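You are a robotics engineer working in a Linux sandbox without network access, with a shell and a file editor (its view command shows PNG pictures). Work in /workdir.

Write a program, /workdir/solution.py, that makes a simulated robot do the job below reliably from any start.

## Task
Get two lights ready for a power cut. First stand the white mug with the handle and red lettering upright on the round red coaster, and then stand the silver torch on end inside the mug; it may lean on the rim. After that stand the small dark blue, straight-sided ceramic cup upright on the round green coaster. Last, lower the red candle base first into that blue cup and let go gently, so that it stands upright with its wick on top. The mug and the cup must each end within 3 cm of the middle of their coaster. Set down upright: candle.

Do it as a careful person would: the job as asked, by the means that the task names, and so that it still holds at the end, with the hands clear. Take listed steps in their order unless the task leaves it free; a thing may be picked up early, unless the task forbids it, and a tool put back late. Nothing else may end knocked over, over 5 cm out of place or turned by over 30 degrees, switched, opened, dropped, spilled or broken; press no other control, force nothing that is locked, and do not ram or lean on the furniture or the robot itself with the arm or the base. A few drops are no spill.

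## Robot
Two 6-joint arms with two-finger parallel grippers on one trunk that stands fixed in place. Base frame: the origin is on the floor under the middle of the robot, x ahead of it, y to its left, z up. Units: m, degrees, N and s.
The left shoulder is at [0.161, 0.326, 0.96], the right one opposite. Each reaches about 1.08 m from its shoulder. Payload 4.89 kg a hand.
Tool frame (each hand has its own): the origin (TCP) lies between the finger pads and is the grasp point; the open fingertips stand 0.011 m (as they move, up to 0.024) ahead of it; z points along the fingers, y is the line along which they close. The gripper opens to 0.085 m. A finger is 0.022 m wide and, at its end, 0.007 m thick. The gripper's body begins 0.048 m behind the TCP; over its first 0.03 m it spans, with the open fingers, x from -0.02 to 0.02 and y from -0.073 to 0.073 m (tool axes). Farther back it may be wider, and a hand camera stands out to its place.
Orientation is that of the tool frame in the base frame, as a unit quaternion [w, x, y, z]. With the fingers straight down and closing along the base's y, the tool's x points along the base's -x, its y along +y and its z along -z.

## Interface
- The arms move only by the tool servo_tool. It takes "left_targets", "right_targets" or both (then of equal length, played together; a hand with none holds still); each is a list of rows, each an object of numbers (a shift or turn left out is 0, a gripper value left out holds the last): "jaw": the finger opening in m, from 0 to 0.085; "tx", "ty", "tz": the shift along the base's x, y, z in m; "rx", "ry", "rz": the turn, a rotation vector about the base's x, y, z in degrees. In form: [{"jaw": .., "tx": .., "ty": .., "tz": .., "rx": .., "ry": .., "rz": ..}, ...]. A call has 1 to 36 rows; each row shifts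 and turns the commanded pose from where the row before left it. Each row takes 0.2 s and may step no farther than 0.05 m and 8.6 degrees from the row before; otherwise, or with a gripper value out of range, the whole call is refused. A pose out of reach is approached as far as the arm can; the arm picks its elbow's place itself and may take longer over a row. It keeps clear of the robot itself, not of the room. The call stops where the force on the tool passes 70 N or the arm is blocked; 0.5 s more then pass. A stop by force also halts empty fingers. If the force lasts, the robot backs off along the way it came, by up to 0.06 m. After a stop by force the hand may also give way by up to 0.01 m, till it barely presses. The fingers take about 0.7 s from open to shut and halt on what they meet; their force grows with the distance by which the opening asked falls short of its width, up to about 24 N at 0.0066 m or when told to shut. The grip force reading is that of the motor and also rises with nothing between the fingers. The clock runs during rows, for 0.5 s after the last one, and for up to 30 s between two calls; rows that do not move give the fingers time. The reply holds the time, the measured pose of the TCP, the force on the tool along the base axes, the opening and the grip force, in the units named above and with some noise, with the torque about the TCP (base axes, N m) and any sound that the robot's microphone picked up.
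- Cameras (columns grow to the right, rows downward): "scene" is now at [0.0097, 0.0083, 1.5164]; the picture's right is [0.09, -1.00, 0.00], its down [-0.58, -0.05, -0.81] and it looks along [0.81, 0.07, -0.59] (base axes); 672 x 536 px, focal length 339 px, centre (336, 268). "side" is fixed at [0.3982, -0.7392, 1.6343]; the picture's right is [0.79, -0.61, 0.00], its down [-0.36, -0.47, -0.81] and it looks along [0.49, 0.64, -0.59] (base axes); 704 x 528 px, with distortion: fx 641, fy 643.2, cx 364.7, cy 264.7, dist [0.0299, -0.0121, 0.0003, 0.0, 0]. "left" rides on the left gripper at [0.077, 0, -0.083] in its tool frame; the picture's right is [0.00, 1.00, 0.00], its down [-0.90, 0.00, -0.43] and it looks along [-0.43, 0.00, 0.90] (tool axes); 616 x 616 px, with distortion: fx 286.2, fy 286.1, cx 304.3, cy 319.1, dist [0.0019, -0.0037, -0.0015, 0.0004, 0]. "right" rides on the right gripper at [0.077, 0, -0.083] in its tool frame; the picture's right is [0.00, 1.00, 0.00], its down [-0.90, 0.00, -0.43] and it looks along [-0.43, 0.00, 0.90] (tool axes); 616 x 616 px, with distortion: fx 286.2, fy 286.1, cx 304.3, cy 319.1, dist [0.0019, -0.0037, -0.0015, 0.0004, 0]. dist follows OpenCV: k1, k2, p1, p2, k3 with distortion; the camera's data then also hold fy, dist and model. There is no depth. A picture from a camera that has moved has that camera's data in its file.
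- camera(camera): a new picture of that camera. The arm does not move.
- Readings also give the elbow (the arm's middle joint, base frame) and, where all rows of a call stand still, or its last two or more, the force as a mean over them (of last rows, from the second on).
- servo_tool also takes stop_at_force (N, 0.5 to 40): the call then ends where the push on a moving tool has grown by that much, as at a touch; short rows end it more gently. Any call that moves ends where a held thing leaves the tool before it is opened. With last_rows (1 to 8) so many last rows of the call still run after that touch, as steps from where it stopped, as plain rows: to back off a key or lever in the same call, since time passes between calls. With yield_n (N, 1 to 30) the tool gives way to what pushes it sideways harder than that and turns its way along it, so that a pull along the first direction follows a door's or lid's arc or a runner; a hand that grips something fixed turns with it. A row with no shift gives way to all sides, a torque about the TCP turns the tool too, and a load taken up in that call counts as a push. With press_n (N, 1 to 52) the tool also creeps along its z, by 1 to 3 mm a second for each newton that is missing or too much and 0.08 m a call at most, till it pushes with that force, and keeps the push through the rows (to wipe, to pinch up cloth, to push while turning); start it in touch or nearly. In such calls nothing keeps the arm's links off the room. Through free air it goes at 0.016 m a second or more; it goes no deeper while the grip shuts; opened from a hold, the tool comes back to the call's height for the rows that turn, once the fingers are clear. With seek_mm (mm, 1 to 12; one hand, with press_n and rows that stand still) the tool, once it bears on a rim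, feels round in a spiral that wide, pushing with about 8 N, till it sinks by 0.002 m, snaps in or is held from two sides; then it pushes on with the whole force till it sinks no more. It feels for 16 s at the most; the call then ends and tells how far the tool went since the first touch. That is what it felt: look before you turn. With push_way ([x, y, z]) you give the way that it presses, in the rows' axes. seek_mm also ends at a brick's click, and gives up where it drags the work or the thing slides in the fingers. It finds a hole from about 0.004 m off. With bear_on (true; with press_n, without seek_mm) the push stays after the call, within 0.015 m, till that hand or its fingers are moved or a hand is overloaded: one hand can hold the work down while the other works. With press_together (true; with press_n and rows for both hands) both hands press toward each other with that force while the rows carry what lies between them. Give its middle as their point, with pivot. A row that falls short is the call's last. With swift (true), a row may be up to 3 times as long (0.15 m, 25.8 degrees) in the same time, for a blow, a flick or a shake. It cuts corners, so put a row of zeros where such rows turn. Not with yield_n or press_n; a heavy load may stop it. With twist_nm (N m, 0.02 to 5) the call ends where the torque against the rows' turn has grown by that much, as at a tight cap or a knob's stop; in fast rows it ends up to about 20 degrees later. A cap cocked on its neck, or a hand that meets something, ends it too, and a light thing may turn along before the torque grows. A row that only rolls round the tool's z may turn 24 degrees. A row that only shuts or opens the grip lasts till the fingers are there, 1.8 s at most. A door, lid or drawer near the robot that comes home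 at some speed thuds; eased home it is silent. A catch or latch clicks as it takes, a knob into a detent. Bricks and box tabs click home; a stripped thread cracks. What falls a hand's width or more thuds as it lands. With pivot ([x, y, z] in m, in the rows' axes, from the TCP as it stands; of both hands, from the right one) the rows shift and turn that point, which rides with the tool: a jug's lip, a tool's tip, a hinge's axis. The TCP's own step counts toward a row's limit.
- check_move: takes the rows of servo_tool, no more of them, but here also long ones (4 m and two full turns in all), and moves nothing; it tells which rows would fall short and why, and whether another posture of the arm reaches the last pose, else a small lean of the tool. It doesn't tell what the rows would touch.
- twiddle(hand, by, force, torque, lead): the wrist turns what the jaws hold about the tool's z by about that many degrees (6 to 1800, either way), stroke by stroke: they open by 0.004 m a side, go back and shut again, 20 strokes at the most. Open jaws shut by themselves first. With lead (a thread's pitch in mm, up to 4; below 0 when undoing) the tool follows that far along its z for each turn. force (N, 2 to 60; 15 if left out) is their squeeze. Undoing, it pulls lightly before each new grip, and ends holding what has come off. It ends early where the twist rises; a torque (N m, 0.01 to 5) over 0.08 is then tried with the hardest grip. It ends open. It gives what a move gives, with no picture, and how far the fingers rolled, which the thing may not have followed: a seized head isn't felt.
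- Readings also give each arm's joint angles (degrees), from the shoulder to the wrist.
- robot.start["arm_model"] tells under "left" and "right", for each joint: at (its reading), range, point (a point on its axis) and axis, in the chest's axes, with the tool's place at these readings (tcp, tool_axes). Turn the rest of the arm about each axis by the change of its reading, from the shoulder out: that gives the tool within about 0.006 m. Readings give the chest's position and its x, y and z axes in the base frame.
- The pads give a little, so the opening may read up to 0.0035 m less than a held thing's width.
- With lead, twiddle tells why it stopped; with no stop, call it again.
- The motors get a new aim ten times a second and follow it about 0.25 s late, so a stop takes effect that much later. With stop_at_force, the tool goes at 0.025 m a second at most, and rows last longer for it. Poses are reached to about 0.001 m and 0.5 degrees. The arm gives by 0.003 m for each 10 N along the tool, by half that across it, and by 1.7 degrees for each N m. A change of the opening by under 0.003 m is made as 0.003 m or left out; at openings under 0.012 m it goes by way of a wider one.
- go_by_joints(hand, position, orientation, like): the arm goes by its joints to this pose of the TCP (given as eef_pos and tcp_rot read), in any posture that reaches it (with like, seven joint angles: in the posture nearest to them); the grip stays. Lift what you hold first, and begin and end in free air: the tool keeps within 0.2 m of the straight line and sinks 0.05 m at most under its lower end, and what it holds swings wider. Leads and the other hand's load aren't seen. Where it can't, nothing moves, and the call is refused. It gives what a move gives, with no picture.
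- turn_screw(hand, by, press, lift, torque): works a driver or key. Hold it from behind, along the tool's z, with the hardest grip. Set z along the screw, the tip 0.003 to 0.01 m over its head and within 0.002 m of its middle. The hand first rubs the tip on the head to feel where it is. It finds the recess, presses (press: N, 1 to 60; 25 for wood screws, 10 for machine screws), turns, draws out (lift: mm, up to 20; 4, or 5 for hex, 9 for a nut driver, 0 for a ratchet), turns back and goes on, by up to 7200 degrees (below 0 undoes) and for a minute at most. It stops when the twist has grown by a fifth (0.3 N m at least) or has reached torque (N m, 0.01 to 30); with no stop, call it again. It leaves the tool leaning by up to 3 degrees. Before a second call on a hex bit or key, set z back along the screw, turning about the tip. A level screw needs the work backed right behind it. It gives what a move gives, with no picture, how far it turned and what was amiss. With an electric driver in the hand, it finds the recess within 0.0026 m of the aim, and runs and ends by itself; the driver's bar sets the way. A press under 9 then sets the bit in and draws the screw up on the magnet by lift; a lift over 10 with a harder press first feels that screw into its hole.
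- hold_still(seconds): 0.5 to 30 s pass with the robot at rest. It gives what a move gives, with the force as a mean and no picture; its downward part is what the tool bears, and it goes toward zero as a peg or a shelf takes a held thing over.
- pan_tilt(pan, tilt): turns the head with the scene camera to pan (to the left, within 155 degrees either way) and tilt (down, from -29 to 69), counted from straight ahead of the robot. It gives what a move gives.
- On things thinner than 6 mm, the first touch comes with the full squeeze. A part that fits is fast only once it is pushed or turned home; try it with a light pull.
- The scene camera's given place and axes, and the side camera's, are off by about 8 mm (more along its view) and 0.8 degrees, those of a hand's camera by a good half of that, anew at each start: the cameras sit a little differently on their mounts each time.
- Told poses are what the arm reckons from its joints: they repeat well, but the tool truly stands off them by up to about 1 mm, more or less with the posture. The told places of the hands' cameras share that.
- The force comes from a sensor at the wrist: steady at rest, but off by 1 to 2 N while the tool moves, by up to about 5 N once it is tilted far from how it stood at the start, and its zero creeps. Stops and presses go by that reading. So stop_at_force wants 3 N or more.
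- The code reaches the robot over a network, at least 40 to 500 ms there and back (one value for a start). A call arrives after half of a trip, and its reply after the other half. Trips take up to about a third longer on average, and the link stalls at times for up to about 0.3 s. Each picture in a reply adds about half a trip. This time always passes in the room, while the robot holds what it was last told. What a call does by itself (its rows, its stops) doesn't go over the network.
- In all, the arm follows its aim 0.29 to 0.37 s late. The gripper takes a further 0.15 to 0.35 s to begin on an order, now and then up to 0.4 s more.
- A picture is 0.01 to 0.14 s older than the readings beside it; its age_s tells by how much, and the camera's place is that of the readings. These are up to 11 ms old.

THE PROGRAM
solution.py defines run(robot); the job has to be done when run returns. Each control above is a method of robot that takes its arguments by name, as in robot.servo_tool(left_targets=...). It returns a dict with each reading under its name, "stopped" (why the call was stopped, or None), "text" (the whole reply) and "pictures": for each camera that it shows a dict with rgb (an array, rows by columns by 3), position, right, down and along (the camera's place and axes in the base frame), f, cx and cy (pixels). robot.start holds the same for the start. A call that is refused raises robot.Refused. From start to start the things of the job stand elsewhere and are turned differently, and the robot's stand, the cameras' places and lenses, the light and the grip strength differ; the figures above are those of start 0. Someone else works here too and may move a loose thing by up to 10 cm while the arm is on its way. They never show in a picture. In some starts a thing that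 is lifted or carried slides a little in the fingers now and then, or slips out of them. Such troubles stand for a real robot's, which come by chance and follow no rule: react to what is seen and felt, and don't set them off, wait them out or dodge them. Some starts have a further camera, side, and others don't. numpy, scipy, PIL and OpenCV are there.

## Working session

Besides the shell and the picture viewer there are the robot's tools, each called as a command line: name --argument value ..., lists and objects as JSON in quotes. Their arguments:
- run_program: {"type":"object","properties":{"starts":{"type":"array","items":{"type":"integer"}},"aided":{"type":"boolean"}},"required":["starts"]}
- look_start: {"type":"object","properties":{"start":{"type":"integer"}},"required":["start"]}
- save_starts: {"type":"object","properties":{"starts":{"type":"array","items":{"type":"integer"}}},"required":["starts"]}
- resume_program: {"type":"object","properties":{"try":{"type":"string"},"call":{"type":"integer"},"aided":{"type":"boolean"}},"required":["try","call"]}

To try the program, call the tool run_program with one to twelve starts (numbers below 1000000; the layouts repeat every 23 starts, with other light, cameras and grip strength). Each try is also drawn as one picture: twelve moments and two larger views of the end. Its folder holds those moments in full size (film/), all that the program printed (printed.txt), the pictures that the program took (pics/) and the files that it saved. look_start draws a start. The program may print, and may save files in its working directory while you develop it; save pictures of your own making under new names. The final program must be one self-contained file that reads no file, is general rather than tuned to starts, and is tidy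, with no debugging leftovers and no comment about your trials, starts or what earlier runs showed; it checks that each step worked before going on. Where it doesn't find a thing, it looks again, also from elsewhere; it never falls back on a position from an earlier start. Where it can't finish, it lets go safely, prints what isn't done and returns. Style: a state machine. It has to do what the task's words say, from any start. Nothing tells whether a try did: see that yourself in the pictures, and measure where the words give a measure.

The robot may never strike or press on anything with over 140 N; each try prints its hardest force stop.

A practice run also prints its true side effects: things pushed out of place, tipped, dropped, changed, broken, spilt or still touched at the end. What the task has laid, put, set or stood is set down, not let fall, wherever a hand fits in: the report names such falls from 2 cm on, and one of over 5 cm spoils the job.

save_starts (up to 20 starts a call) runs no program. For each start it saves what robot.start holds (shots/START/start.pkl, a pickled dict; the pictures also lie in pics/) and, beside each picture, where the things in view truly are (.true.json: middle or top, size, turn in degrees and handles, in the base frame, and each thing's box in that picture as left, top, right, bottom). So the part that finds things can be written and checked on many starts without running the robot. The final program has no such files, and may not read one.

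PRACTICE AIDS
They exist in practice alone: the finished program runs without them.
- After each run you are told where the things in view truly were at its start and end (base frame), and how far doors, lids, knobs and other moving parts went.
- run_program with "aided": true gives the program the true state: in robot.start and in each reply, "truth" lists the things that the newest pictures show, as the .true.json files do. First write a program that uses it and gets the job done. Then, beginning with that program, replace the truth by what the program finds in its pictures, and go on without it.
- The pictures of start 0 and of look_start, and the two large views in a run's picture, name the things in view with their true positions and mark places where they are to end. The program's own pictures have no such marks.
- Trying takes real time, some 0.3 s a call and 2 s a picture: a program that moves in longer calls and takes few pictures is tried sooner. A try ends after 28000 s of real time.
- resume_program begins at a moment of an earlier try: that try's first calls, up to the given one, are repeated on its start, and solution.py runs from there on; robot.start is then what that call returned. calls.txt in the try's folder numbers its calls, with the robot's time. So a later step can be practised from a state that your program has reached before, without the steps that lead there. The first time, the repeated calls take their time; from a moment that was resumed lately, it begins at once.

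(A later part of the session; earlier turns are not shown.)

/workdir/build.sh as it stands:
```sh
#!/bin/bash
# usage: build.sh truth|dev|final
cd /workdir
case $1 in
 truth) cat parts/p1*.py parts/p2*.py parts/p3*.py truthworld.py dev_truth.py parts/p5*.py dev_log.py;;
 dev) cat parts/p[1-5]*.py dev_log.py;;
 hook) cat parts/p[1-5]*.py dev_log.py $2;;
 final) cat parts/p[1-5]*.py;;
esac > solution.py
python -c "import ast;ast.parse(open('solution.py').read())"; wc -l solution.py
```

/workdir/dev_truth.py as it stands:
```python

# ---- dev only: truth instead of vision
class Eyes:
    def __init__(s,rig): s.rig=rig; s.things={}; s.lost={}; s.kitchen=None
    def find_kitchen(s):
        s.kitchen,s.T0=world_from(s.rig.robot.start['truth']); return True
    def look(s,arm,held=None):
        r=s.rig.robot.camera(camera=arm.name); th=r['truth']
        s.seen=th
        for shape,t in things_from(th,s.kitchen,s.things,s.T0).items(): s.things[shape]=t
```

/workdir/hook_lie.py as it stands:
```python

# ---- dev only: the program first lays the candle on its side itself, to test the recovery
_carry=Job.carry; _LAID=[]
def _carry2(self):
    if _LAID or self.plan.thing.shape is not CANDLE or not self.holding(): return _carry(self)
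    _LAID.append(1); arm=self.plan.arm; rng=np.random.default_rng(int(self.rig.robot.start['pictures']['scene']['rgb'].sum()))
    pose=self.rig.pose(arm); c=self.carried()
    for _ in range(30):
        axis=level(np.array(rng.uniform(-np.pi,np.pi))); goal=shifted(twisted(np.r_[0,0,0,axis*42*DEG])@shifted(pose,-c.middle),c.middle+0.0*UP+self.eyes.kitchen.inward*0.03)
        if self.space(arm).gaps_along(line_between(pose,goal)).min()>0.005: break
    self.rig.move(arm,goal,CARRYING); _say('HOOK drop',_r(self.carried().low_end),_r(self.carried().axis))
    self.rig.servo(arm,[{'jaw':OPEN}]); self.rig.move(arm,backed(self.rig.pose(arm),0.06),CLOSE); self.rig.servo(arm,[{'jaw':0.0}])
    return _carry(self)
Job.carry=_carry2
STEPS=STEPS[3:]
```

```bash
cd /workdir && cat parts/p2_world.py
```

```text
# ---------------------------------------------------------------- the things of the job

@dataclass(frozen=True, eq=False)
class Shape:
    """A round thing: its radius at several heights over its foot, and its wall and floor if it is hollow."""
    name: str
    colour: str
    heights: tuple
    radii: tuple
    wall: float = 0.0
    floor: float = 0.0

    @property
    def height(self):
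        return self.heights[-1]

    @property
    def radius(self):
        return max(self.radii)

    def radius_at(self, height):
        return np.interp(height, self.heights, self.radii)

    def balls(self):
        """Balls in the thing's own frame that line its surface."""
        size, spacing = 0.008, 0.025
        height, angle = grid(np.linspace(size, self.height - size, int(self.height / spacing) + 2),
                             np.linspace(0, 2 * np.pi, int(2 * np.pi * self.radius / spacing) + 1, endpoint=False))
        centres = level(angle) * (self.radius_at(height) - size)[:, None] + UP * height[:, None]
        if self is MUG:
            centres = np.vstack([centres, HANDLE])
        return np.c_[centres, np.full(len(centres), size)]


MUG = Shape("white mug", "white", (0, 0.02, 0.098), (0.036, 0.0393, 0.041), wall=0.003, floor=0.006)
TORCH = Shape("torch", "silver", (0, 0.106, 0.125, 0.164), (0.0135, 0.014, 0.022, 0.022))
CUP = Shape("blue cup", "blue", (0, 0.045), (0.0385, 0.042), wall=0.004, floor=0.004)
CANDLE = Shape("candle", "red", (0, 0.09), (0.0255, 0.0255))
RED_COASTER = Shape("red coaster", "red", (0, 0.006), (0.046, 0.046), floor=0.006)
GREEN_COASTER = Shape("green coaster", "green", (0, 0.006), (0.046, 0.046), floor=0.006)
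SPOT = Shape("free spot", "", (0, 0), (0.04, 0.04))
COASTERS = (RED_COASTER, GREEN_COASTER)
SHAPES = (CUP, CANDLE, GREEN_COASTER, RED_COASTER, MUG, TORCH)
STEPS = ((MUG, RED_COASTER), (TORCH, MUG), (CUP, GREEN_COASTER), (CANDLE, CUP))
HANDLE = np.array([(0.052, 0, 0.022), (0.066, 0, 0.027), (0.073, 0, 0.04), (0.073, 0, 0.055), (0.072, 0, 0.069),
                   (0.065, 0, 0.079), (0.052, 0, 0.082)])


@dataclass(eq=False)
class Thing:
    """A shape at a pose: the origin is the middle of its foot, z its axis, x the way to a handle."""
    shape: Shape
    pose: np.ndarray

    @property
    def foot(self):
        return origin(self.pose)

    @property
    def axis(self):
        return self.pose[:3, 2]

    @property
    def middle(self):
        return self.foot + self.axis * self.shape.height / 2

    @property
    def lean(self):
        return np.arccos(np.clip(self.axis[2], -1, 1))

    @property
    def lies(self):
        return abs(self.axis[2]) < np.cos(50 * DEG)

    @property
    def low_end(self):
        return self.foot + self.axis * self.shape.height * (self.axis[2] < 0)

    def balls(self):
        return place_balls(self.pose, self.shape.balls())

    def handle(self):
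        if self.shape is not MUG:
            return []
        return [Box(shifted(self.pose, self.pose[:3, :3] @ (0.06, 0, 0.052)), np.array([0.02, 0.006, 0.036]))]

    def body(self):
        wick = 0.008 * (self.shape is CANDLE)
        return Rod(self.foot, self.foot + self.axis * (self.shape.height + wick), self.shape.radius)

    def solids(self):
        return [self.body()] + self.handle()


# ---------------------------------------------------------------- the kitchen

WORKTOP = 0.911
TRAY = ((0.165, 0.33), (-0.285, -0.055), (0, 0.039))
TRAY_FRONT = np.array([(0.218, -0.165, 0.039)])
FREE_TOP = ((0.0, 0.62), (-0.93, 0.0))
FURNITURE = {
    "worktop": ((0, 0.7), (-3, 0), (-0.9, 0)),
    "drip tray": TRAY,
    "fridge": ((-0.085, 0.7), (-0.01, 1.3), (-0.9, 1.3)),
    "wall": ((0.61, 0.9), (-3, 0), (0, 1.3)),
    "tilted window": ((0.52, 0.7), (-1.5, -0.25), (0.35, 1.3)),
    "machine": ((0.315, 0.6), (-0.295, -0.045), (0, 0.38)),
    "machine's panel": ((0.287, 0.4), (-0.285, -0.05), (0.2, 0.34)),
    "machine's knobs": ((0.267, 0.3), (-0.27, -0.15), (0.225, 0.28)),
    "spout": ((0.25, 0.33), (-0.21, -0.13), (0.158, 0.21)),
    "steam wand": ((0.228, 0.3), (-0.345, -0.322), (0.1, 0.2)),
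    "steam pipe": ((0.24, 0.33), (-0.335, -0.28), (0.18, 0.22)),
    "glasses": ((0.41, 0.62), (-0.415, -0.33), (0, 0.15)),
    "front glass": ((0.44, 0.62), (-0.49, -0.41), (0, 0.085)),
    "beakers": ((0.515, 0.62), (-0.62, -0.46), (0, 0.16)),
    "stacked cups": ((0.515, 0.62), (-0.74, -0.645), (0, 0.205)),
    "sachets": ((0.05, 0.29), (-0.5, -0.34), (0, 0)),
    "sink": ((0.105, 0.55), (-1.8, -0.882), (0, 0)),
    "strainer and sponge": ((0.44, 0.55), (-1.2, -0.897), (0, 0.04)),
    "tap": ((0.25, 0.62), (-1.3, -1.07), (0, 0.55)),
    "dishes": ((0.1, 0.62), (-1.8, -1.15), (0, 0.14)),
    "island": ((-2.3, -1.35), (-2.6, -0.3), (-0.9, 0.35)),
}


class Kitchen:
    """The furniture, as boxes in the frame of the worktop's corner at the fridge: x in, y left, z up."""

    def __init__(self, frame):
        self.frame = frame
        self.inward = frame[:3, 0]
        self.boxes = {name: self.box(span) for name, span in FURNITURE.items()}

    def box(self, span):
        return Box(shifted(self.frame, self.frame[:3, :3] @ np.mean(span, 1)), np.ptp(span, axis=1) / 2)

    def local(self, points):
        return (points - origin(self.frame)) @ self.frame[:3, :3]

    def solids(self, without=()):
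        return [box for name, box in self.boxes.items() if name not in without]

    def on_tray(self, points):
        spot, span = self.local(points)[..., :2], np.array(TRAY[:2])
        return ((spot > span[:, 0]) & (spot < span[:, 1])).all(-1)

    def top_at(self, points):
        return WORKTOP + TRAY[2][1] * self.on_tray(points)

    def spots(self, spacing, room=0.012):
        """Points on the worktop and the drip tray with this much room round them."""
        x, y = grid(*(np.arange(low, high, spacing) for low, high in FREE_TOP))
        points = apply(self.frame, np.c_[x, y, np.zeros(len(x))])
        points[:, 2] = self.top_at(points)
        balls = np.c_[points + 0.03 * UP, np.full(len(x), room)][:, None]
        return points[gaps_to(self.solids(("worktop", "drip tray")), balls).min(-1) > 0]


# ---------------------------------------------------------------- routes

MARGIN = 0.02


def crowding(gap):
    """A cost that grows as a clearance shrinks, and is infinite where there is none."""
    cost = 0.5 * np.maximum(0, 1 - gap / 0.03) ** 2 + 2 * np.maximum(0, 1 - gap / 0.009) ** 2
    return np.where(gap > 0.002, cost, np.inf)


class Space:
    """Where one arm can go among the given solids, with its fingers at an opening and maybe a load."""

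    def __init__(self, arm, solids, jaw, load=None):
        self.arm, self.solids = arm, solids
        self.hand = hand_balls(jaw) if load is None else np.vstack([hand_balls(jaw), load])

    def gaps(self, q):
        """The clearance of each posture from each solid and from the arm itself; -1 if it is out of reach."""
        gaps = np.full(q.shape[:-1] + (len(self.solids) + 1,), -1.0)
        valid = ~np.isnan(q[..., 0])
        hand = place_balls(self.arm.pose(q[valid]), self.hand)
        balls = np.concatenate([self.arm.link_balls(q[valid]), hand], -2)
        gaps[valid] = np.c_[gaps_to(self.solids, balls), self.arm.own_gap(q[valid], hand)]
        return gaps

    def cost(self, *stages):
        """How awkward it is to pass through these poses; infinite if one is out of reach or touches something."""
        q = self.arm.solve(np.array(stages))
        q[:, np.isnan(q).any((0, -1))] = np.nan
        strain = self.arm.strain(q).max(0) + 0.2 * np.cos(q[0, ..., 4]) ** 2
        return np.nan_to_num(strain) + crowding(self.gaps(q).min((0, -1)))

    def gaps_along(self, poses):
        """The clearances at each pose of a path; -1 throughout if the joints cannot follow it."""
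        q = self.arm.solve(poses)
        if np.isnan(q).any() or np.abs(np.diff(q, axis=0)).max() > 20 * DEG:
            q[:] = np.nan
        return self.gaps(q)

    def route(self, start, goal, keep_level=False):
        """Corner poses of a short, clear way from start to goal, or None. Margins shrink near a tight end."""
        ends = np.array([start, goal])
        end_gaps = self.gaps(self.arm.solve(ends))
        if end_gaps.min() <= -1:
            return None

        def needed(poses):
            away = norm(origin(poses)[:, None] - origin(ends))[..., None]
            return np.minimum(MARGIN, (end_gaps - 0.002 + 0.2 * away).min(1))

        def passable(a, b):
            poses = line_between(a, b, 0.012)
            return (self.gaps_along(poses) >= needed(poses)).all()

        if passable(start, goal):
            return [goal]
        for spread in (0.05, 0.12):
            nodes = self._waypoints(ends, spread, keep_level)
            nodes = nodes[(self.gaps(self.arm.solve(nodes)) >= needed(nodes)).all(-1)]
            corners = self._search(np.concatenate([ends, nodes]), passable)
            if corners is not None:
                return corners
        return None

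    def _waypoints(self, ends, spread, keep_level, count=260):
        """Poses to try a way through: over and behind both ends, and scattered between them."""
        random = np.random.default_rng(0)
        near = [shifted(end, UP * rise - unit(end[:3, 2] * (1, 1, 0)) * back) for end in ends
                for rise in (0, 0.02, 0.05, 0.1, 0.17) for back in (0, 0.06, 0.14) if rise or back]
        q, share = self.arm.solve(ends), random.uniform(0, 1, (count, 1))
        poses = self.arm.pose(q[0] + share * (q[1] - q[0]))
        turns = random.normal(0, 2 * spread, (count, 3))
        if keep_level:
            poses[:, :3, :3] = ends[0, :3, :3]
            turns = UP * (turns + share * turn_between(*ends))
        poses[:, :3, :3] = Rotation.from_rotvec(turns).as_matrix() @ poses[:, :3, :3]
        scatter = random.normal(0, spread, (count, 3))
        scatter[:, 2] = np.abs(scatter[:, 2])
        return np.concatenate([near, shifted(poses, scatter)])

    def _search(self, nodes, passable, patience=250):
        """The shortest way from node 0 to node 1; a leg is tested only when such a way uses it."""
        q, place = self.arm.solve(nodes), origin(nodes)
        length = norm(place[:, None] - place) + 0.1 * norm(q[:, None] - q)
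        cost = length + 0.02 + 0.3 * length ** 2
        tested = set()
        for _ in range(patience):
            _, before = dijkstra(cost, indices=1, return_predecessors=True)
            way = [0]
            while way[-1] > 1 or way == [0]:
                way.append(before[way[-1]])
            if way[-1] != 1:
                return None
            for a, b in zip(way, way[1:]):
                if (a, b) not in tested and not passable(nodes[a], nodes[b]):
                    cost[a, b] = cost[b, a] = np.inf
                    break
                tested.add((a, b))
            else:
                return list(nodes[way[1:]])
        return None


# ---------------------------------------------------------------- grasps and set-downs

HEADINGS = np.arange(0, 360, 10) * DEG
STANDOFF = 0.1
DRAG_COST, DETOUR_COST = 1.8, 1.0


@dataclass(eq=False)
class Grip:
    """A way to hold a shape: the tool's pose in the shape's frame, and the openings before and while holding."""
    pose: np.ndarray
    approach_jaw: float
    widths: tuple
    cost: float
    draws: tuple = (0, 0, 0)  # how far the shutting fingers move the thing, in the tool frame

    def load(self, tool, thing):
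        """The thing's pose in the tool frame once the fingers have shut on it."""
        return shifted(np.linalg.inv(tool) @ thing.pose, self.draws)


def rim_pose(shape, tilt, side, flip, depth):
    """One finger inside the wall and one outside, with the part of the pads under the rim centred on the wall."""
    behind = min(depth * np.tan(tilt), 0.0375 * np.sin(tilt))
    ahead = min(depth / max(np.tan(tilt), 1e-6), 0.022 * np.cos(tilt))
    corner = np.array([(behind - ahead) / 2, side * (shape.radius - 0.003), shape.height - depth])
    pose = tool_pose(corner, 0.0, tilt, flip)
    return shifted(pose, -0.024 * pose[:3, 2] - 0.011 * flip * pose[:3, 0])


def rim_grips(shape):
    for tilt, side, flip in itertools.product(np.array([0, 15, 30, 40, 48, 55, 62]) * DEG, (-1, 1), (1, -1)):
        pose = rim_pose(shape, tilt, side, flip, np.interp(tilt, (30 * DEG, 62 * DEG), (0.028, 0.018)))
        yield Grip(pose, 0.03, (0.0015, 0.024), 0.5 * (flip < 0) + (max(tilt - 25 * DEG, 0) / (35 * DEG)) ** 2)


def short_grips(shape):
    """Pinches on the near part of the rim, for the very edge of reach. As they shut they swing the thing nearer."""
    for tilt, side, flip, short in itertools.product(np.array([56, 62]) * DEG, (-1, 1), (1, -1), (0.011, 0.019)):
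        pose, by = rim_pose(shape, tilt, side, flip, 0.0205 - short / 2), np.array([-short, -side * 0.011, 0])
        yield Grip(shifted(pose, by), 0.043, (0.0015, 0.024), 1.5 + 70 * short, by @ pose[:3, :3])


def body_grips(thing, height, tilts, best_tilt, extra_cost=0.0):
    """Both fingers outside, at a height on the axis; a lying thing is taken a little above its axis."""
    shape = thing.shape
    width, above = 2 * shape.radius_at(height), (0.028 - shape.radius) * thing.lies
    end = end_down(shape, height)
    for tilt, flip in itertools.product(tilts, (1, -1)):
        pose = end @ tool_pose(np.array([-above, 0, abs(height - end[2, 3])]), 0.0, tilt * DEG, flip)
        yield Grip(pose, min(width + 0.035, OPEN), (width - 0.01, width + 0.012),
                   extra_cost + 0.5 * (flip < 0) + 0.5 * ((tilt - best_tilt) / 30) ** 2)


def handle_grips():
    """The fingertips round the upright bar of the mug's handle."""
    for aside, tilt in itertools.product(range(-60, 61, 12), (35, 48, 60, 72)):
        pose = backed(tool_pose(HANDLE[2:4].mean(0), (180 + aside) * DEG, tilt * DEG), 0.008)
        yield Grip(pose, 0.036, (0.005, 0.024), DRAG_COST + 0.3 * (aside / 60) ** 2 + 0.2 * ((tilt - 58) / 25) ** 2)


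def grips_for(thing):
    if thing.shape.wall:
        return list(rim_grips(thing.shape)) + list(short_grips(thing.shape)) * (thing.shape is CUP and not thing.lies)
    if thing.shape is TORCH:
        tilts = (32, 40, 48, 56, 64, 72, 80)
        middle = [grip for height in (0.075, 0.09) for grip in body_grips(thing, height, (64, 80), 80, extra_cost=2)]
        return [*body_grips(thing, 0.138, tilts, 52), *body_grips(thing, 0.045, tilts, 52, extra_cost=0.8), *middle]
    if thing.lies:
        grips = [*body_grips(thing, 0.068, (40, 48, 55, 62, 70), 50), *body_grips(thing, 0.046, (90, 110, 130), 90),
                 *body_grips(thing, 0.075, (90,), 90, 0.5), *body_grips(thing, 0.015, (90, 120), 90, 0.5)]
        return grips + [replace(grip, approach_jaw=grip.widths[1], cost=grip.cost + 0.7) for grip in grips]
    return list(body_grips(thing, 0.068, (0, 15, 30, 40, 48, 55, 62, 70), 20))


def end_down(shape, held_at):
    """The pose of a shape that stands on the end farther from the fingers; only the torch may go head down."""
    if shape is TORCH and held_at < shape.height / 2:
        return make_pose(UP * shape.height, X, -UP)
    return np.eye(4)


def spun(pose, angles):
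    """A pose turned about its own z by each of the angles."""
    return pose @ make_pose(np.zeros(3), level(np.asarray(angles)), UP)


def backed(pose, distance):
    return shifted(pose, -distance * pose[..., :3, 2])


def seat(support):
    """Where the foot of a thing belongs on a coaster, in the mug or in the cup."""
    return support.foot + support.axis * support.shape.floor


def hover_height(support):
    return 0.025 + support.shape.height - support.shape.floor


def laid_aside(thing):
    """Whether a thing is laid down, rather than stood, when it is left on the bare worktop."""
    return thing.shape is TORCH or thing.shape is CANDLE and thing.lies


def rest_poses(thing, load, support, leans=(0,)):
    """Poses, for each heading and lean, in which a held thing can be left."""
    shape, unload = thing.shape, np.linalg.inv(load)
    frames = spun(make_pose(seat(support), X, UP), HEADINGS)
    if support.shape is SPOT and laid_aside(thing):
        up = unit(unload[:3, 2] * (-1, -1, 0))
        return frames @ np.linalg.inv(make_pose(UP * shape.height / 2 - up * shape.radius, UP, up))
    stand = end_down(shape, unload[2, 3])
    turns = twisted(np.outer(leans, np.r_[0, 0, 0, (stand @ unload)[:3, 1]]))
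    return np.concatenate(frames @ shifted(turns @ shifted(stand, -0.025 * UP), 0.025 * UP)[:, None])


@dataclass(eq=False)
class Plan:
    """Which arm takes which thing how, and where it leaves it; pick and put are poses of the tool."""
    cost: float
    arm: Arm
    grip: Grip
    thing: Thing
    support: Thing
    pick: np.ndarray
    put: np.ndarray
    drag: bool = False

    def pick_for(self, thing):
        """The pick, moved along with the thing as it is now seen; a turn about its axis matters only at the handle."""
        grip = np.linalg.inv(self.thing.pose) @ self.pick
        before, now = (pose[:3] @ (0, 0, grip[2, 3], 1) for pose in (self.thing.pose, thing.pose))
        return (thing.pose if self.drag else shifted(tipped(self.thing.pose, thing.axis, before), now - before)) @ grip


class Planner:
    """Chooses how to take one thing and how to set it down, among the furniture and the other things."""

    def __init__(self, kitchen, things, shape):
        self.kitchen, self.shape, self.thing = kitchen, shape, things[shape]
        self.others = [thing for thing in things.values() if thing.shape is not shape]
        self.solids = kitchen.solids() + [solid for thing in self.others for solid in thing.solids()]

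    def way_out(self, pick):
        """Poses that bring the held thing clear: level from under the spout, or else straight up."""
        foot = self.thing.low_end
        if self.kitchen.on_tray(foot):
            lifted = shifted(pick, 0.005 * UP)
            return [lifted, shifted(lifted, self.kitchen.inward * (TRAY[0][0] - 0.035 - self.kitchen.local(foot)[0]))]
        rims = [hover_height(other) for other in self.others if norm(other.foot - foot) < other.shape.radius]
        return [shifted(pick, max([0.03] + rims) * UP)]

    def pick_space(self, arm, grip, drag=False):
        """The hand has to stay clear of the part of the mug that it does not take."""
        return Space(arm, self.solids + ([self.thing.body()] if drag else self.thing.handle()), grip.approach_jaw)

    def best_pick(self, arm, grip):
        spins = [heading(-UP @ self.thing.pose[:3, :3])] if self.thing.lies else HEADINGS
        picks = spun(self.thing.pose, spins) @ grip.pose
        cost = self.pick_space(arm, grip).cost(picks, backed(picks, STANDOFF / 2), backed(picks, STANDOFF))
        cost += crowding((apply(picks, CAMERA[None])[:, 0, 2] - WORKTOP - 0.02) / 3)
        cost[np.isnan(arm.solve(self.way_out(picks)[-1])[:, 0])] = np.inf
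        return cost.min(), picks[cost.argmin()]

    def puts(self, arm, grip, load, support, leans=(0,)):
        """The costs and tool poses of all ways to leave the load (the thing's pose in the tool frame) on a support."""
        rests = rest_poses(self.thing, load, support, leans)
        puts, rise = rests @ np.linalg.inv(load), hover_height(support) * UP
        cost = Space(arm, self.solids, grip.approach_jaw).cost(puts, shifted(puts, rise), backed(puts, STANDOFF))
        beside = [other for other in self.others if other.shape not in (*COASTERS, support.shape)]
        beside = self.kitchen.solids(("worktop",)) + [solid for other in beside for solid in other.solids()]
        cost += np.repeat(2 * np.abs(leans), len(HEADINGS))
        return cost + crowding(gaps_to(beside, place_balls(rests, self.shape.balls())).min(-1)), puts

    def free_spots(self):
        """Places on the worktop with room for the thing, the nearest first."""
        spots, room = self.kitchen.spots(0.06), self.shape.height / 2 + 0.03
        inside = self.kitchen.local(spots)[:, :2] - np.array(FREE_TOP)[:, 0]
        balls = np.c_[spots + 0.003 * UP, np.full(len(spots), room)][:, None]
        spots = spots[(gaps_to(self.solids[1:], balls).min(-1) > 0) & (inside.min(-1) > room)]
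        return [Thing(SPOT, make_pose(spot, X, UP)) for spot in spots[np.argsort(norm(spots - self.thing.foot))]]

    def plans(self, arms, support):
        """Ways to bring the thing to the support, or first to a spot from where that is easier; the easiest first."""
        takers, givers, plans = [], [], []
        for arm, grip in itertools.product(arms, grips_for(self.thing)):
            cost, pick = self.best_pick(arm, grip)
            load = grip.load(pick, self.thing)
            costs, puts = self.puts(arm, grip, load, support)
            plan = Plan(grip.cost + cost + costs.min(), arm, grip, self.thing, support, pick, puts[costs.argmin()])
            plans.append(plan)
            if np.isfinite(cost):
                takers.append((plan, load, grip.cost + cost))
            if np.isfinite(costs.min()):
                givers.append((plan, load, grip.cost + costs.min()))
        if takers and givers and min(plan.cost for plan in plans) > DETOUR_COST + 0.7:
            plans += [plan for spot in self.free_spots()[:12] for plan in self._by_way_of(spot, takers, givers)]
        plans += self._drags(arms)
        return sorted((plan for plan in plans if np.isfinite(plan.cost)), key=lambda plan: plan.cost)

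    def _drags(self, arms):
        """Ways to draw the mug by its handle to the front of the drip tray, where its rim is easier to take."""
        spot = Thing(SPOT, make_pose(apply(self.kitchen.frame, TRAY_FRONT)[0], X, UP))
        shift = (spot.foot - self.thing.foot) * (1, 1, 0)
        if self.shape is MUG and self.kitchen.on_tray(self.thing.foot) and norm(shift) > 0.015:
            for arm, grip in itertools.product(arms, handle_grips()):
                pick = self.thing.pose @ grip.pose
                way = np.array([backed(pick, back) for back in (0, STANDOFF / 2, STANDOFF)])[:, None]
                cost = (self.pick_space(arm, grip, drag=True).cost(*way)
                        + Space(arm, self.solids, grip.approach_jaw).cost(*shifted(way, shift)))[0] / 2
                yield Plan(grip.cost + cost, arm, grip, self.thing, spot, pick, shifted(pick, shift), drag=True)

    def _by_way_of(self, spot, takers, givers):
        """Ways to leave the thing on a spot with a grip that can take it, for a grip that can deliver it."""
        onward = np.min([cost + self.puts(plan.arm, plan.grip, load, spot)[0] for plan, load, cost in givers], 0)
        for plan, load, cost in takers:
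            costs, puts = self.puts(plan.arm, plan.grip, load, spot)
            costs += DETOUR_COST + cost + (onward if laid_aside(self.thing) else onward.min())
            yield replace(plan, cost=costs.min(), support=spot, put=puts[costs.argmin()])
```

```bash
cd /workdir && ./build.sh hook hook_lie.py && (time timeout 550 python t_mc2.py) 2>&1 | tail -40
```

```text
1792 solution.py
 0 | rch rH 0.43 t14/72   cam128
 1 | rch rH 0.24 t22/64   cam134
 2 | rch rH 0.48 t14/72   cam128
 3 | rch rH 0.18 t30/56   cam139
 4 | rch lH 0.56 t6/80   cam119
 5 | rch rH 1.78 t14/18 f cam128 SPOT alt rH 2.29 t14/18   cam91 SPOT
 6 | rch lH 0.22 t30/56   cam139
 7 | rch lH 0.17 t30/56   cam139
 8 | rch rH 0.18 t30/56   cam139
 9 | rch rH 0.16 t30/56   cam139
10 | rch rH 0.21 t22/64   cam134
11 | rch lH 0.16 t30/56   cam139
12 | rch rH 1.23 t22/64   cam134
13 | rch rH 0.28 t22/64   cam134
14 | rch rH 1.21 t6/80   cam119
15 | rch rT 1.97 t46/48   cam135
16 | rch rH 0.14 t30/56   cam139
17 | rch lH 0.88 t30/56 f cam63 alt lT 2.89 t14/80   cam121
18 | rch lT 2.67 t22/72   cam128
19 | rch rH 0.18 t30/56   cam139
20 | rch rH 0.18 t30/56   cam139
21 | rch rH 0.64 t6/80   cam119
22 | rch rH 0.21 t22/64   cam134

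real	1m9.071s
user	2m6.217s
sys	0m0.212s
```

run_program --starts '[78,81,82]' --aided true

```text
start 78: the program ran to its end; ended at 173 s after 60 calls; force stops 0; side effects: none; picture: runs/021_start78/film.png
truly, at the start (base frame, m): lettered mug middle [0.799, 0.216, 0.998], turned -118.0 degrees; coaster middle [0.993, -0.185, 0.913], turned 77.0 degrees; torch middle [0.663, -0.248, 0.932], turned -150.0 degrees; white mug top [0.808, 0.232, 0.955], turned -118.0 degrees; ramekin middle [1.042, -0.421, 0.933], turned 147.0 degrees; coaster middle [0.827, -0.384, 0.913], turned -7.0 degrees; pillar candle middle [0.679, -0.358, 0.955], turned 31.0 degrees; ramekin top [1.042, -0.421, 0.914], turned 147.0 degrees; fridge door middle [0.544, 0.728, 1.373], turned to 0.0 degrees (shut 0.0, open 110.0)
truly, at the end (base frame, m): lettered mug middle [0.799, 0.216, 0.998], turned -118.0 degrees; coaster middle [0.993, -0.185, 0.913], turned 77.0 degrees; torch middle [0.663, -0.248, 0.932], turned -150.0 degrees; white mug top [0.808, 0.232, 0.955], turned -118.0 degrees; ramekin middle [1.042, -0.421, 0.933], turned 147.0 degrees; coaster middle [0.827, -0.384, 0.913], turned -7.0 degrees; pillar candle middle [1.04, -0.42, 0.959], turned 21.0 degrees; ramekin top [1.042, -0.421, 0.914], turned 147.0 degrees; fridge door middle [0.544, 0.728, 1.373], turned to 0.0 degrees (shut 0.0, open 110.0); tall beaker middle [1.115, -0.291, 1.039], turned -90.0 degrees; tall beaker middle [1.115, -0.291, 0.985], turned -90.0 degrees; sink window middle [1.081, -0.49, 1.498], turned to 11.5 degrees (shut 0.0, open 12.0); tap spout middle [0.96, -0.772, 1.203], turned to 0.0 degrees (shut -15.0, open 80.0); sink strainer middle [1.062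, -0.55, 0.935], turned -90.0 degrees; coffee spoon middle [1.102, -0.161, 0.978], turned 64.0 degrees; coffee spoon middle [1.148, -0.187, 0.978], turned -116.0 degrees
truly, parts that move: fridge door turns from 0 (shut) to 110 (open) degrees: 0 at the start, 0 to 0 on the way, 0 at the end; steam knob turns from 0 (shut) to 90 (open) degrees: 0 at the start, 0 to 0 on the way, 0 at the end; coffee machine rinse key slides from 0 (shut) to 3 (open) mm: -0 at the start, -0 to -0 on the way, -0 at the end; coffee strength dial turns from 0 (shut) to 180 (open) degrees: 90 at the start, 90 to 90 on the way, 90 at the end; coffee machine power key slides from 0 (shut) to 3 (open) mm: -0 at the start, -0 to -0 on the way, -0 at the end; coffee machine espresso key slides from 0 (shut) to 3 (open) mm: -0 at the start, -0 to -0 on the way, -0 at the end; coffee machine long coffee key slides from 0 (shut) to 3 (open) mm: -0 at the start, -0 to -0 on the way, -0 at the end; tap spout turns from -15 (shut) to 80 (open) degrees: 0 at the start, 0 to 0 on the way, 0 at the end

start 81: the program ran to its end; ended at 162 s after 57 calls; force stops 0; side effects: none; picture: runs/021_start81/film.png
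truly, at the start (base frame, m): lettered mug middle [0.799, 0.215, 0.998], turned -118.0 degrees; coaster middle [0.864, -0.197, 0.913], turned 107.0 degrees; torch middle [0.757, -0.203, 0.932], turned -96.0 degrees; white mug top [0.808, 0.232, 0.955], turned -118.0 degrees; ramekin middle [0.96, -0.379, 0.933], turned 4.0 degrees; coaster middle [0.781, -0.37, 0.913], turned 29.0 degrees; pillar candle middle [0.65, -0.332, 0.955], turned -116.0 degrees; ramekin top [0.96, -0.379, 0.914], turned 4.0 degrees; fridge door middle [0.545, 0.728, 1.373], turned to 0.0 degrees (shut 0.0, open 110.0); cordial bottle middle [0.628, 0.715, 1.014], turned -93.0 degrees
truly, at the end (base frame, m): lettered mug middle [0.799, 0.215, 0.998], turned -118.0 degrees; coaster middle [0.864, -0.197, 0.913], turned 107.0 degrees; torch middle [0.757, -0.203, 0.932], turned -96.0 degrees; white mug top [0.808, 0.232, 0.955], turned -118.0 degrees; ramekin middle [0.96, -0.379, 0.933], turned 4.0 degrees; coaster middle [0.781, -0.37, 0.913], turned 29.0 degrees; pillar candle middle [0.959, -0.379, 0.959], turned -129.0 degrees; ramekin top [0.96, -0.379, 0.914], turned 4.0 degrees; fridge door middle [0.545, 0.728, 1.373], turned to 0.0 degrees (shut 0.0, open 110.0); tall beaker middle [1.115, -0.291, 1.039], turned -90.0 degrees; sink window middle [1.081, -0.491, 1.498], turned to 11.5 degrees (shut 0.0, open 12.0); tall beaker middle [1.115, -0.291, 0.985], turned -90.0 degrees; coffee spoon middle [1.102, -0.161, 0.978], turned 64.0 degrees; tap spout middle [0.96, -0.772, 1.203], turned to 0.0 degrees (shut -15.0, open 80.0); sink strainer middle [1.062, -0.55, 0.935], turned -90.0 degrees; coffee spoon middle [1.148, -0.187, 0.978], turned -116.0 degrees
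truly, parts that move: fridge door turns from 0 (shut) to 110 (open) degrees: 0 at the start, 0 to 0 on the way, 0 at the end; steam knob turns from 0 (shut) to 90 (open) degrees: 0 at the start, 0 to 0 on the way, 0 at the end; coffee machine rinse key slides from 0 (shut) to 3 (open) mm: -0 at the start, -0 to -0 on the way, -0 at the end; coffee strength dial turns from 0 (shut) to 180 (open) degrees: 90 at the start, 90 to 90 on the way, 90 at the end; coffee machine power key slides from 0 (shut) to 3 (open) mm: -0 at the start, -0 to -0 on the way, -0 at the end; coffee machine espresso key slides from 0 (shut) to 3 (open) mm: -0 at the start, -0 to -0 on the way, -0 at the end; coffee machine long coffee key slides from 0 (shut) to 3 (open) mm: -0 at the start, -0 to -0 on the way, -0 at the end; sink window turns from 0 (shut) to 12 (open) degrees: 11.5 at the start, 11.5 to 11.5 on the way, 11.5 at the end

start 82: the program ran to its end; ended at 210 s after 70 calls; force stops 0; side effects: none; picture: runs/021_start82/film.png
truly, at the start (base frame, m): lettered mug middle [0.849, 0.265, 0.998], turned -118.0 degrees; coaster middle [0.953, -0.144, 0.913], turned 53.0 degrees; torch middle [0.691, -0.224, 0.932], turned 45.0 degrees; white mug top [0.858, 0.282, 0.955], turned -118.0 degrees; ramekin middle [1.007, -0.36, 0.933], turned -132.0 degrees; coaster middle [0.888, -0.358, 0.913], turned 89.0 degrees; pillar candle middle [0.733, -0.394, 0.955], turned -6.0 degrees; ramekin top [1.007, -0.36, 0.914], turned -132.0 degrees; fridge door middle [0.595, 0.778, 1.373], turned to 0.0 degrees (shut 0.0, open 110.0)
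truly, at the end (base frame, m): lettered mug middle [0.849, 0.265, 0.998], turned -118.0 degrees; coaster middle [0.953, -0.144, 0.913], turned 53.0 degrees; torch middle [0.691, -0.224, 0.932], turned 45.0 degrees; white mug top [0.858, 0.282, 0.955], turned -118.0 degrees; ramekin middle [1.007, -0.36, 0.933], turned -132.0 degrees; coaster middle [0.888, -0.358, 0.913], turned 89.0 degrees; pillar candle middle [1.006, -0.359, 0.959], turned 7.0 degrees; ramekin top [1.007, -0.36, 0.914], turned -132.0 degrees; fridge door middle [0.595, 0.778, 1.373], turned to 0.0 degrees (shut 0.0, open 110.0); tall beaker middle [1.165, -0.241, 1.039], turned -90.0 degrees; tap spout middle [1.01, -0.722, 1.203], turned to 0.0 degrees (shut -15.0, open 80.0); tall beaker middle [1.165, -0.241, 0.985], turned -90.0 degrees; sink window middle [1.131, -0.441, 1.498], turned to 11.5 degrees (shut 0.0, open 12.0); sink strainer middle [1.112, -0.5, 0.935], turned -90.0 degrees; coffee spoon middle [1.152, -0.111, 0.978], turned 64.0 degrees
truly, parts that move: fridge door turns from 0 (shut) to 110 (open) degrees: 0 at the start, 0 to 0 on the way, 0 at the end; steam knob turns from 0 (shut) to 90 (open) degrees: 0 at the start, 0 to 0 on the way, 0 at the end; coffee strength dial turns from 0 (shut) to 180 (open) degrees: 90 at the start, 90 to 90 on the way, 90 at the end; coffee machine rinse key slides from 0 (shut) to 3 (open) mm: -0 at the start, -0 to -0 on the way, -0 at the end; coffee machine power key slides from 0 (shut) to 3 (open) mm: -0 at the start, -0 to -0 on the way, -0 at the end; coffee machine espresso key slides from 0 (shut) to 3 (open) mm: -0 at the start, -0 to -0 on the way, -0 at the end; coffee machine long coffee key slides from 0 (shut) to 3 (open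) mm: -0 at the start, -0 to -0 on the way, -0 at the end; tap spout turns from -15 (shut) to 80 (open) degrees: 0 at the start, 0 to 0 on the way, 0 at the end
```

```bash
cd /workdir && cp -r parts parts_ctx7a && ./build.sh final && awk 'length>120' solution.py | wc -l; grep -n "print\|open(\|truth\|pickle\|import" solution.py; python -m pyflakes solution.py 2>&1 | head; cat parts/p1_geometry.py parts/p3_rig.py
```

```text
1716 solution.py
0
7:import copy
8:import itertools
9:from dataclasses import dataclass, replace
11:import cv2
12:import numpy as np
13:from scipy.ndimage import gaussian_filter1d
14:from scipy.sparse.csgraph import dijkstra
15:from scipy.spatial.transform import Rotation
1453:                print(f"Cannot go on: {reason}.")
1456:            print(f"Not done: standing the {shape.name} {'on' if support in COASTERS else 'in'} the {support.name}.")
python3.13: No module named pyflakes
"""Get two lights ready: mug on the red coaster, torch in the mug, cup on the green coaster, candle in the cup.

A state machine (class Job) takes the first step that does not hold yet, looks, plans a grasp and a
set-down for either arm, carries it out under force guards and looks again to see that it worked.
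Lengths are metres, angles radians; a pose is a 4 x 4 matrix in the base frame.
"""
import copy
import itertools
from dataclasses import dataclass, replace

import cv2
import numpy as np
from scipy.ndimage import gaussian_filter1d
from scipy.sparse.csgraph import dijkstra
from scipy.spatial.transform import Rotation

X, Y, UP = np.eye(3)
DEG = np.pi / 180


# ---------------------------------------------------------------- geometry

def norm(v):
    return np.linalg.norm(v, axis=-1)


def unit(v):
    return v / np.maximum(norm(v), 1e-12)[..., None]


def dot(a, b):
    return (a * b).sum(-1)


def level(angle):
    """Level unit vectors with these headings."""
    return np.stack([np.cos(angle), np.sin(angle), np.zeros_like(angle, dtype=float)], -1)


def heading(v):
    return np.arctan2(v[..., 1], v[..., 0])


def wrap(angle):
    return (angle + np.pi) % (2 * np.pi) - np.pi


def make_pose(place, x, z):
    """Poses from their origins and their x and z axes."""
    place, x, z = np.broadcast_arrays(place, x, z)
    pose = np.zeros(place.shape[:-1] + (4, 4))
    pose[..., :3, :] = np.stack([x, np.cross(z, x), z, place], -1)
    pose[..., 3, 3] = 1
    return pose


def tool_pose(place, toward, tilt, flip=1):
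    """Fingers tilted from straight down toward a heading; flip 1 has the camera below, -1 on top."""
    way, tilt = level(np.asarray(toward)), np.asarray(tilt)[..., None]
    x = -(way * np.cos(tilt) + UP * np.sin(tilt)) * np.asarray(flip)[..., None]
    return make_pose(place, x, way * np.sin(tilt) - UP * np.cos(tilt))


def origin(pose):
    return pose[..., :3, 3]


def shifted(pose, by):
    pose = pose.copy()
    pose[..., :3, 3] += by
    return pose


def apply(pose, points):
    """Points (n, 3), given in the frame of each pose, in the base frame."""
    return points @ np.swapaxes(pose[..., :3, :3], -1, -2) + pose[..., None, :3, 3]


def turn_between(a, b):
    """The rotation vector, in base axes, that turns pose a to pose b."""
    return Rotation.from_matrix(b[..., :3, :3] @ np.swapaxes(a[..., :3, :3], -1, -2)).as_rotvec()


def twisted(step):
    """The pose changes made of shifts step[..., :3] and rotation vectors step[..., 3:]."""
    pose = np.tile(np.eye(4), step.shape[:-1] + (1, 1))
    pose[..., :3, :3] = Rotation.from_rotvec(step[..., 3:]).as_matrix()
    return shifted(pose, step[..., :3])


def tipped(pose, axis, pivot):
    """The pose turned about a pivot, the shortest way, until its z lies along the axis."""
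    turn = Rotation.align_vectors(axis, pose[:3, 2])[0].as_rotvec()
    return shifted(twisted(np.r_[0, 0, 0, turn]) @ shifted(pose, -pivot), pivot)


def between(a, b, share):
    """The poses at these shares of the straight way from a to b."""
    step = np.multiply.outer(share, np.r_[origin(b) - origin(a), turn_between(a, b)])
    return shifted(twisted(step) @ shifted(a, -origin(a)), origin(a))


def line_between(a, b, spacing=0.008):
    """Poses all along the straight way from a to b."""
    length = max(norm(origin(b) - origin(a)), 0.2 * norm(turn_between(a, b)))
    return between(a, b, np.linspace(0, 1, int(length / spacing) + 2))


def grid(*axes):
    """All combinations of the given values, one array for each."""
    return [a.ravel() for a in np.meshgrid(*axes, indexing="ij")]


# ---------------------------------------------------------------- solids

@dataclass
class Box:
    pose: np.ndarray
    half: np.ndarray

    def distance(self, points):
        out = np.abs((points - origin(self.pose)) @ self.pose[:3, :3]) - self.half
        return norm(np.maximum(out, 0)) + np.minimum(out.max(-1), 0)


@dataclass
class Rod:
    """A solid cylinder between two points."""
    start: np.ndarray
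    end: np.ndarray
    radius: float

    def distance(self, points):
        axis, rel = unit(self.end - self.start), points - (self.start + self.end) / 2
        along = rel @ axis
        side = np.sqrt(np.maximum(dot(rel, rel) - along ** 2, 0)) - self.radius
        cap = np.abs(along) - norm(self.end - self.start) / 2
        return np.hypot(np.maximum(side, 0), np.maximum(cap, 0)) + np.minimum(np.maximum(side, cap), 0)


def gaps_to(solids, balls):
    """The distance from each set of balls (..., n, 4: centre and radius) to each of the solids."""
    return np.stack([(solid.distance(balls[..., :3]) - balls[..., 3]).min(-1) for solid in solids], -1)


def place_balls(pose, balls):
    centres = apply(pose, balls[:, :3])
    return np.concatenate([centres, np.broadcast_to(balls[:, 3:], centres.shape[:-1] + (1,))], -1)


# ---------------------------------------------------------------- the arms

OPEN = 0.085
CAMERA = np.array([0.077, 0, -0.083])  # in the tool frame
SIGHT_LINE = np.array([-0.15, 0, 0.99])  # from that camera, clear of the fingers


def fingertip(jaw):
    """How far the fingertips stand ahead of the TCP at this opening."""
    return 0.024 - 0.013 * (jaw / OPEN) ** 2


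def hand_balls(jaw):
    """Balls in the tool frame that cover the fingers, the gripper's body and what is mounted on it."""
    tip, half = fingertip(jaw), jaw / 2
    balls = [(0.081, 0, -0.0985, 0.022), (0.052, 0, -0.115, 0.012), (-0.044, 0, -0.092, 0.019),
             (-0.044, 0, -0.11, 0.019), (0, 0, -0.082, 0.028), (0, 0, -0.125, 0.042)]
    for s in (-1, 1):
        balls += [(x, s * (half + 0.004), tip - back, 0.006) for x in (-0.006, 0.006) for back in (0.006, 0.017)]
        balls += [(0, s * (half + 0.008), tip - 0.031, 0.012), (0, s * (half + 0.014), tip - 0.047, 0.016),
                  (0, s * (half / 2 + 0.008), tip / 2 - 0.066, 0.02), (0, s * (0.05 + half / 5), tip - 0.074, 0.016),
                  (0, s * 0.045, -0.085, 0.022)]
    return np.array(balls)


class Arm:
    """Kinematics of one six-joint arm, in its elbow-up posture, for many poses at once."""

    def __init__(self, name, start):
        model = start["arm_model"][name]
        point, across = np.array(model["point"]), np.array(model["axis"][1])
        self.name = name
        self.base = point[0] + start["chest position"]
        self.side = -np.sign(self.base[1])
        self.upper, self.fore = (norm(np.cross(point[i + 1] - point[i], across)) for i in (2, 3))
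        self.offset = abs((point[5] - point[0]) @ across)
        self.shoulder = abs((point[1] - point[0]) @ across)
        self.wrist = abs((point[6] - point[5]) @ model["axis"][5])
        self.hand = abs((model["tcp"] - point[5]) @ model["axis"][6])
        self.low, self.high = np.delete(model["range"], 2, 0).T * DEG + [[4 * DEG], [-4 * DEG]]
        self.low[2], self.low[4], self.high[4] = 10 * DEG, 15 * DEG, 165 * DEG

    def _axes(self, q):
        """The arm's outward and inward directions and those of its two wrist links."""
        out = level(self.side * q[..., 0])
        inward = self.side * np.cross(UP, out)
        pitch = (q[..., 1] + q[..., 2] - q[..., 3])[..., None]
        link = out * np.cos(pitch) - UP * np.sin(pitch)
        down = -UP * np.cos(pitch) - out * np.sin(pitch)
        return out, inward, link, down * np.sin(q[..., 4:5]) + inward * np.cos(q[..., 4:5])

    def _joints(self, q):
        out, inward, link, z = self._axes(q)
        a, b = q[..., 1:2], q[..., 1:2] + q[..., 2:3]
        elbow = self.base + self.upper * (out * np.sin(a) + UP * np.cos(a))
        wrist1 = elbow + self.fore * (out * np.sin(b) + UP * np.cos(b))
        wrist2 = wrist1 + self.offset * inward
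        return elbow, wrist1, wrist2, wrist2 + self.wrist * link, inward, link, z

    def pose(self, q):
        *_, wrist3, _, link, z = self._joints(q)
        roll = self.side * q[..., 5:6]
        return make_pose(wrist3 + self.hand * z, -link * np.cos(roll) - np.cross(z, link) * np.sin(roll), z)

    def solve(self, pose):
        """Joint angles for these tool poses; NaN where a pose is out of reach."""
        x, z = pose[..., :3, 0], pose[..., :3, 2]
        wrist3 = origin(pose) - self.hand * z - self.base
        with np.errstate(invalid="ignore", divide="ignore"):
            yaw = heading(wrist3) - self.side * np.arcsin(self.offset / norm(wrist3[..., :2]))
            out = level(yaw)
            q5 = np.arccos(np.clip(self.side * dot(z, np.cross(UP, out)), -1, 1))
            pitch = np.arctan2(-dot(z, out), -z[..., 2])
            link = out * np.cos(pitch)[..., None] - UP * np.sin(pitch)[..., None]
            wrist1 = wrist3 - self.wrist * link
            r, h = dot(wrist1, out), wrist1[..., 2]
            q3 = np.arccos((r * r + h * h - self.upper ** 2 - self.fore ** 2) / (2 * self.upper * self.fore))
            q2 = np.arctan2(r, h) - np.arctan2(self.fore * np.sin(q3), self.upper + self.fore * np.cos(q3))
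            q6 = self.side * np.arctan2(-dot(x, np.cross(z, link)), -dot(x, link))
            q = np.stack([self.side * wrap(yaw), q2, q3, q2 + q3 - pitch, q5, q6], -1)
            return np.where(((q >= self.low) & (q <= self.high)).all(-1, keepdims=True), q, np.nan)

    def links(self, q):
        """Start, end and radius of each link behind the gripper, from the shoulder out."""
        elbow, wrist1, wrist2, wrist3, inward, link, z = self._joints(q)
        aside = self.shoulder * inward
        return [(self.base + aside, elbow + aside, 0.066), (elbow + aside, elbow, 0.066), (elbow, wrist1, 0.047),
                (wrist1 - 0.015 * inward, wrist2, 0.047), (wrist2 - 0.025 * link, wrist3, 0.045),
                (wrist3 - 0.03 * z, wrist3 + 0.09 * z, 0.043)]

    def link_balls(self, q):
        balls = []
        for (start, end, radius), count in zip(self.links(q), (7, 3, 10, 5, 4, 4)):
            balls += [np.concatenate([start + share * (end - start), np.full(end.shape[:-1] + (1,), radius)], -1)
                      for share in np.linspace(0, 1, count)]
        return np.stack(balls, -2)

    def own_gap(self, q, balls):
        """The least distance of balls at the hand from the arm's own upper arm and forearm."""
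        gap = np.inf
        for start, end, radius in self.links(q)[:3]:
            run, rel = (end - start)[..., None, :], balls[..., :3] - start[..., None, :]
            share = np.clip(dot(rel, run) / dot(run, run), 0, 1)
            gap = np.minimum(gap, (norm(rel - share[..., None] * run) - balls[..., 3]).min(-1) - radius)
        return gap

    def strain(self, q):
        """A cost that grows as the arm nears its full stretch, a straight wrist or a joint's end."""
        near = np.maximum(0, 1 - np.minimum(q - self.low, self.high - q) / (25 * DEG))
        return (near ** 2).sum(-1)


# ---------------------------------------------------------------- driving the arms

FREE, CARRYING, CLOSE, CREEP = 0.03, 0.018, 0.005, 0.0015  # paces, in metres a row


class Rig:
    """The robot's latest readings, and straight moves made of servo rows."""

    def __init__(self, robot):
        self.robot, self.readings = robot, robot.start
        self.arms = [Arm(name, robot.start) for name in ("left", "right")]

    def pose(self, arm):
        pose = np.eye(4)
        pose[:3, :3] = Rotation.from_quat(np.roll(self.readings[f"{arm.name}_tcp_rot"], -1)).as_matrix()
        return shifted(pose, self.readings[f"{arm.name}_eef_pos"])

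    def jaw(self, arm):
        return self.readings[f"{arm.name}_finger_gap"]

    def joints(self, arm):
        return np.delete(self.readings[f"{arm.name}_joint angles"], 2) * DEG

    def other(self, arm):
        return self.arms[1 - self.arms.index(arm)]

    def solids(self, arm):
        """The arm as an obstacle to the other one."""
        pose = self.pose(arm)
        rods = arm.links(self.joints(arm)) + [(origin(backed(pose, -0.025)), origin(backed(pose, 0.14)), 0.1)]
        return [Rod(start - unit(end - start) * 0.04, end + unit(end - start) * 0.04, radius + 0.01)
                for start, end, radius in rods]

    def servo(self, arm, rows, **options):
        """Play the rows; False if the call was stopped."""
        self.readings = self.robot.servo_tool(**{f"{arm.name}_targets": rows}, **options)
        return self.readings["stopped"] is None

    def set_jaw(self, arm, opening):
        if abs(opening - self.jaw(arm)) > 0.002:
            self.servo(arm, [{"jaw": float(np.clip(opening, 0, OPEN))}])

    def move(self, arm, goal, pace, guard=None):
        """Go straight to a pose, easing in and out; with a guard (N), stop at a touch. False if stopped."""
        start = self.pose(arm)
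        whole = np.r_[origin(goal) - origin(start), turn_between(start, goal) / DEG]
        count = int(max(norm(whole[:3]) / pace, norm(whole[3:]) / min(8, 270 * pace))) + 3
        weights = np.minimum(np.minimum(np.arange(count), np.arange(count)[::-1]) + 1, 3)
        rows = [dict(zip(("tx", "ty", "tz", "rx", "ry", "rz"), (whole * weight / weights.sum()).tolist()))
                for weight in weights]
        options = {"stop_at_force": guard} if guard else {}
        return all(self.servo(arm, rows[i:i + 36], **options) for i in range(0, count, 36))
```

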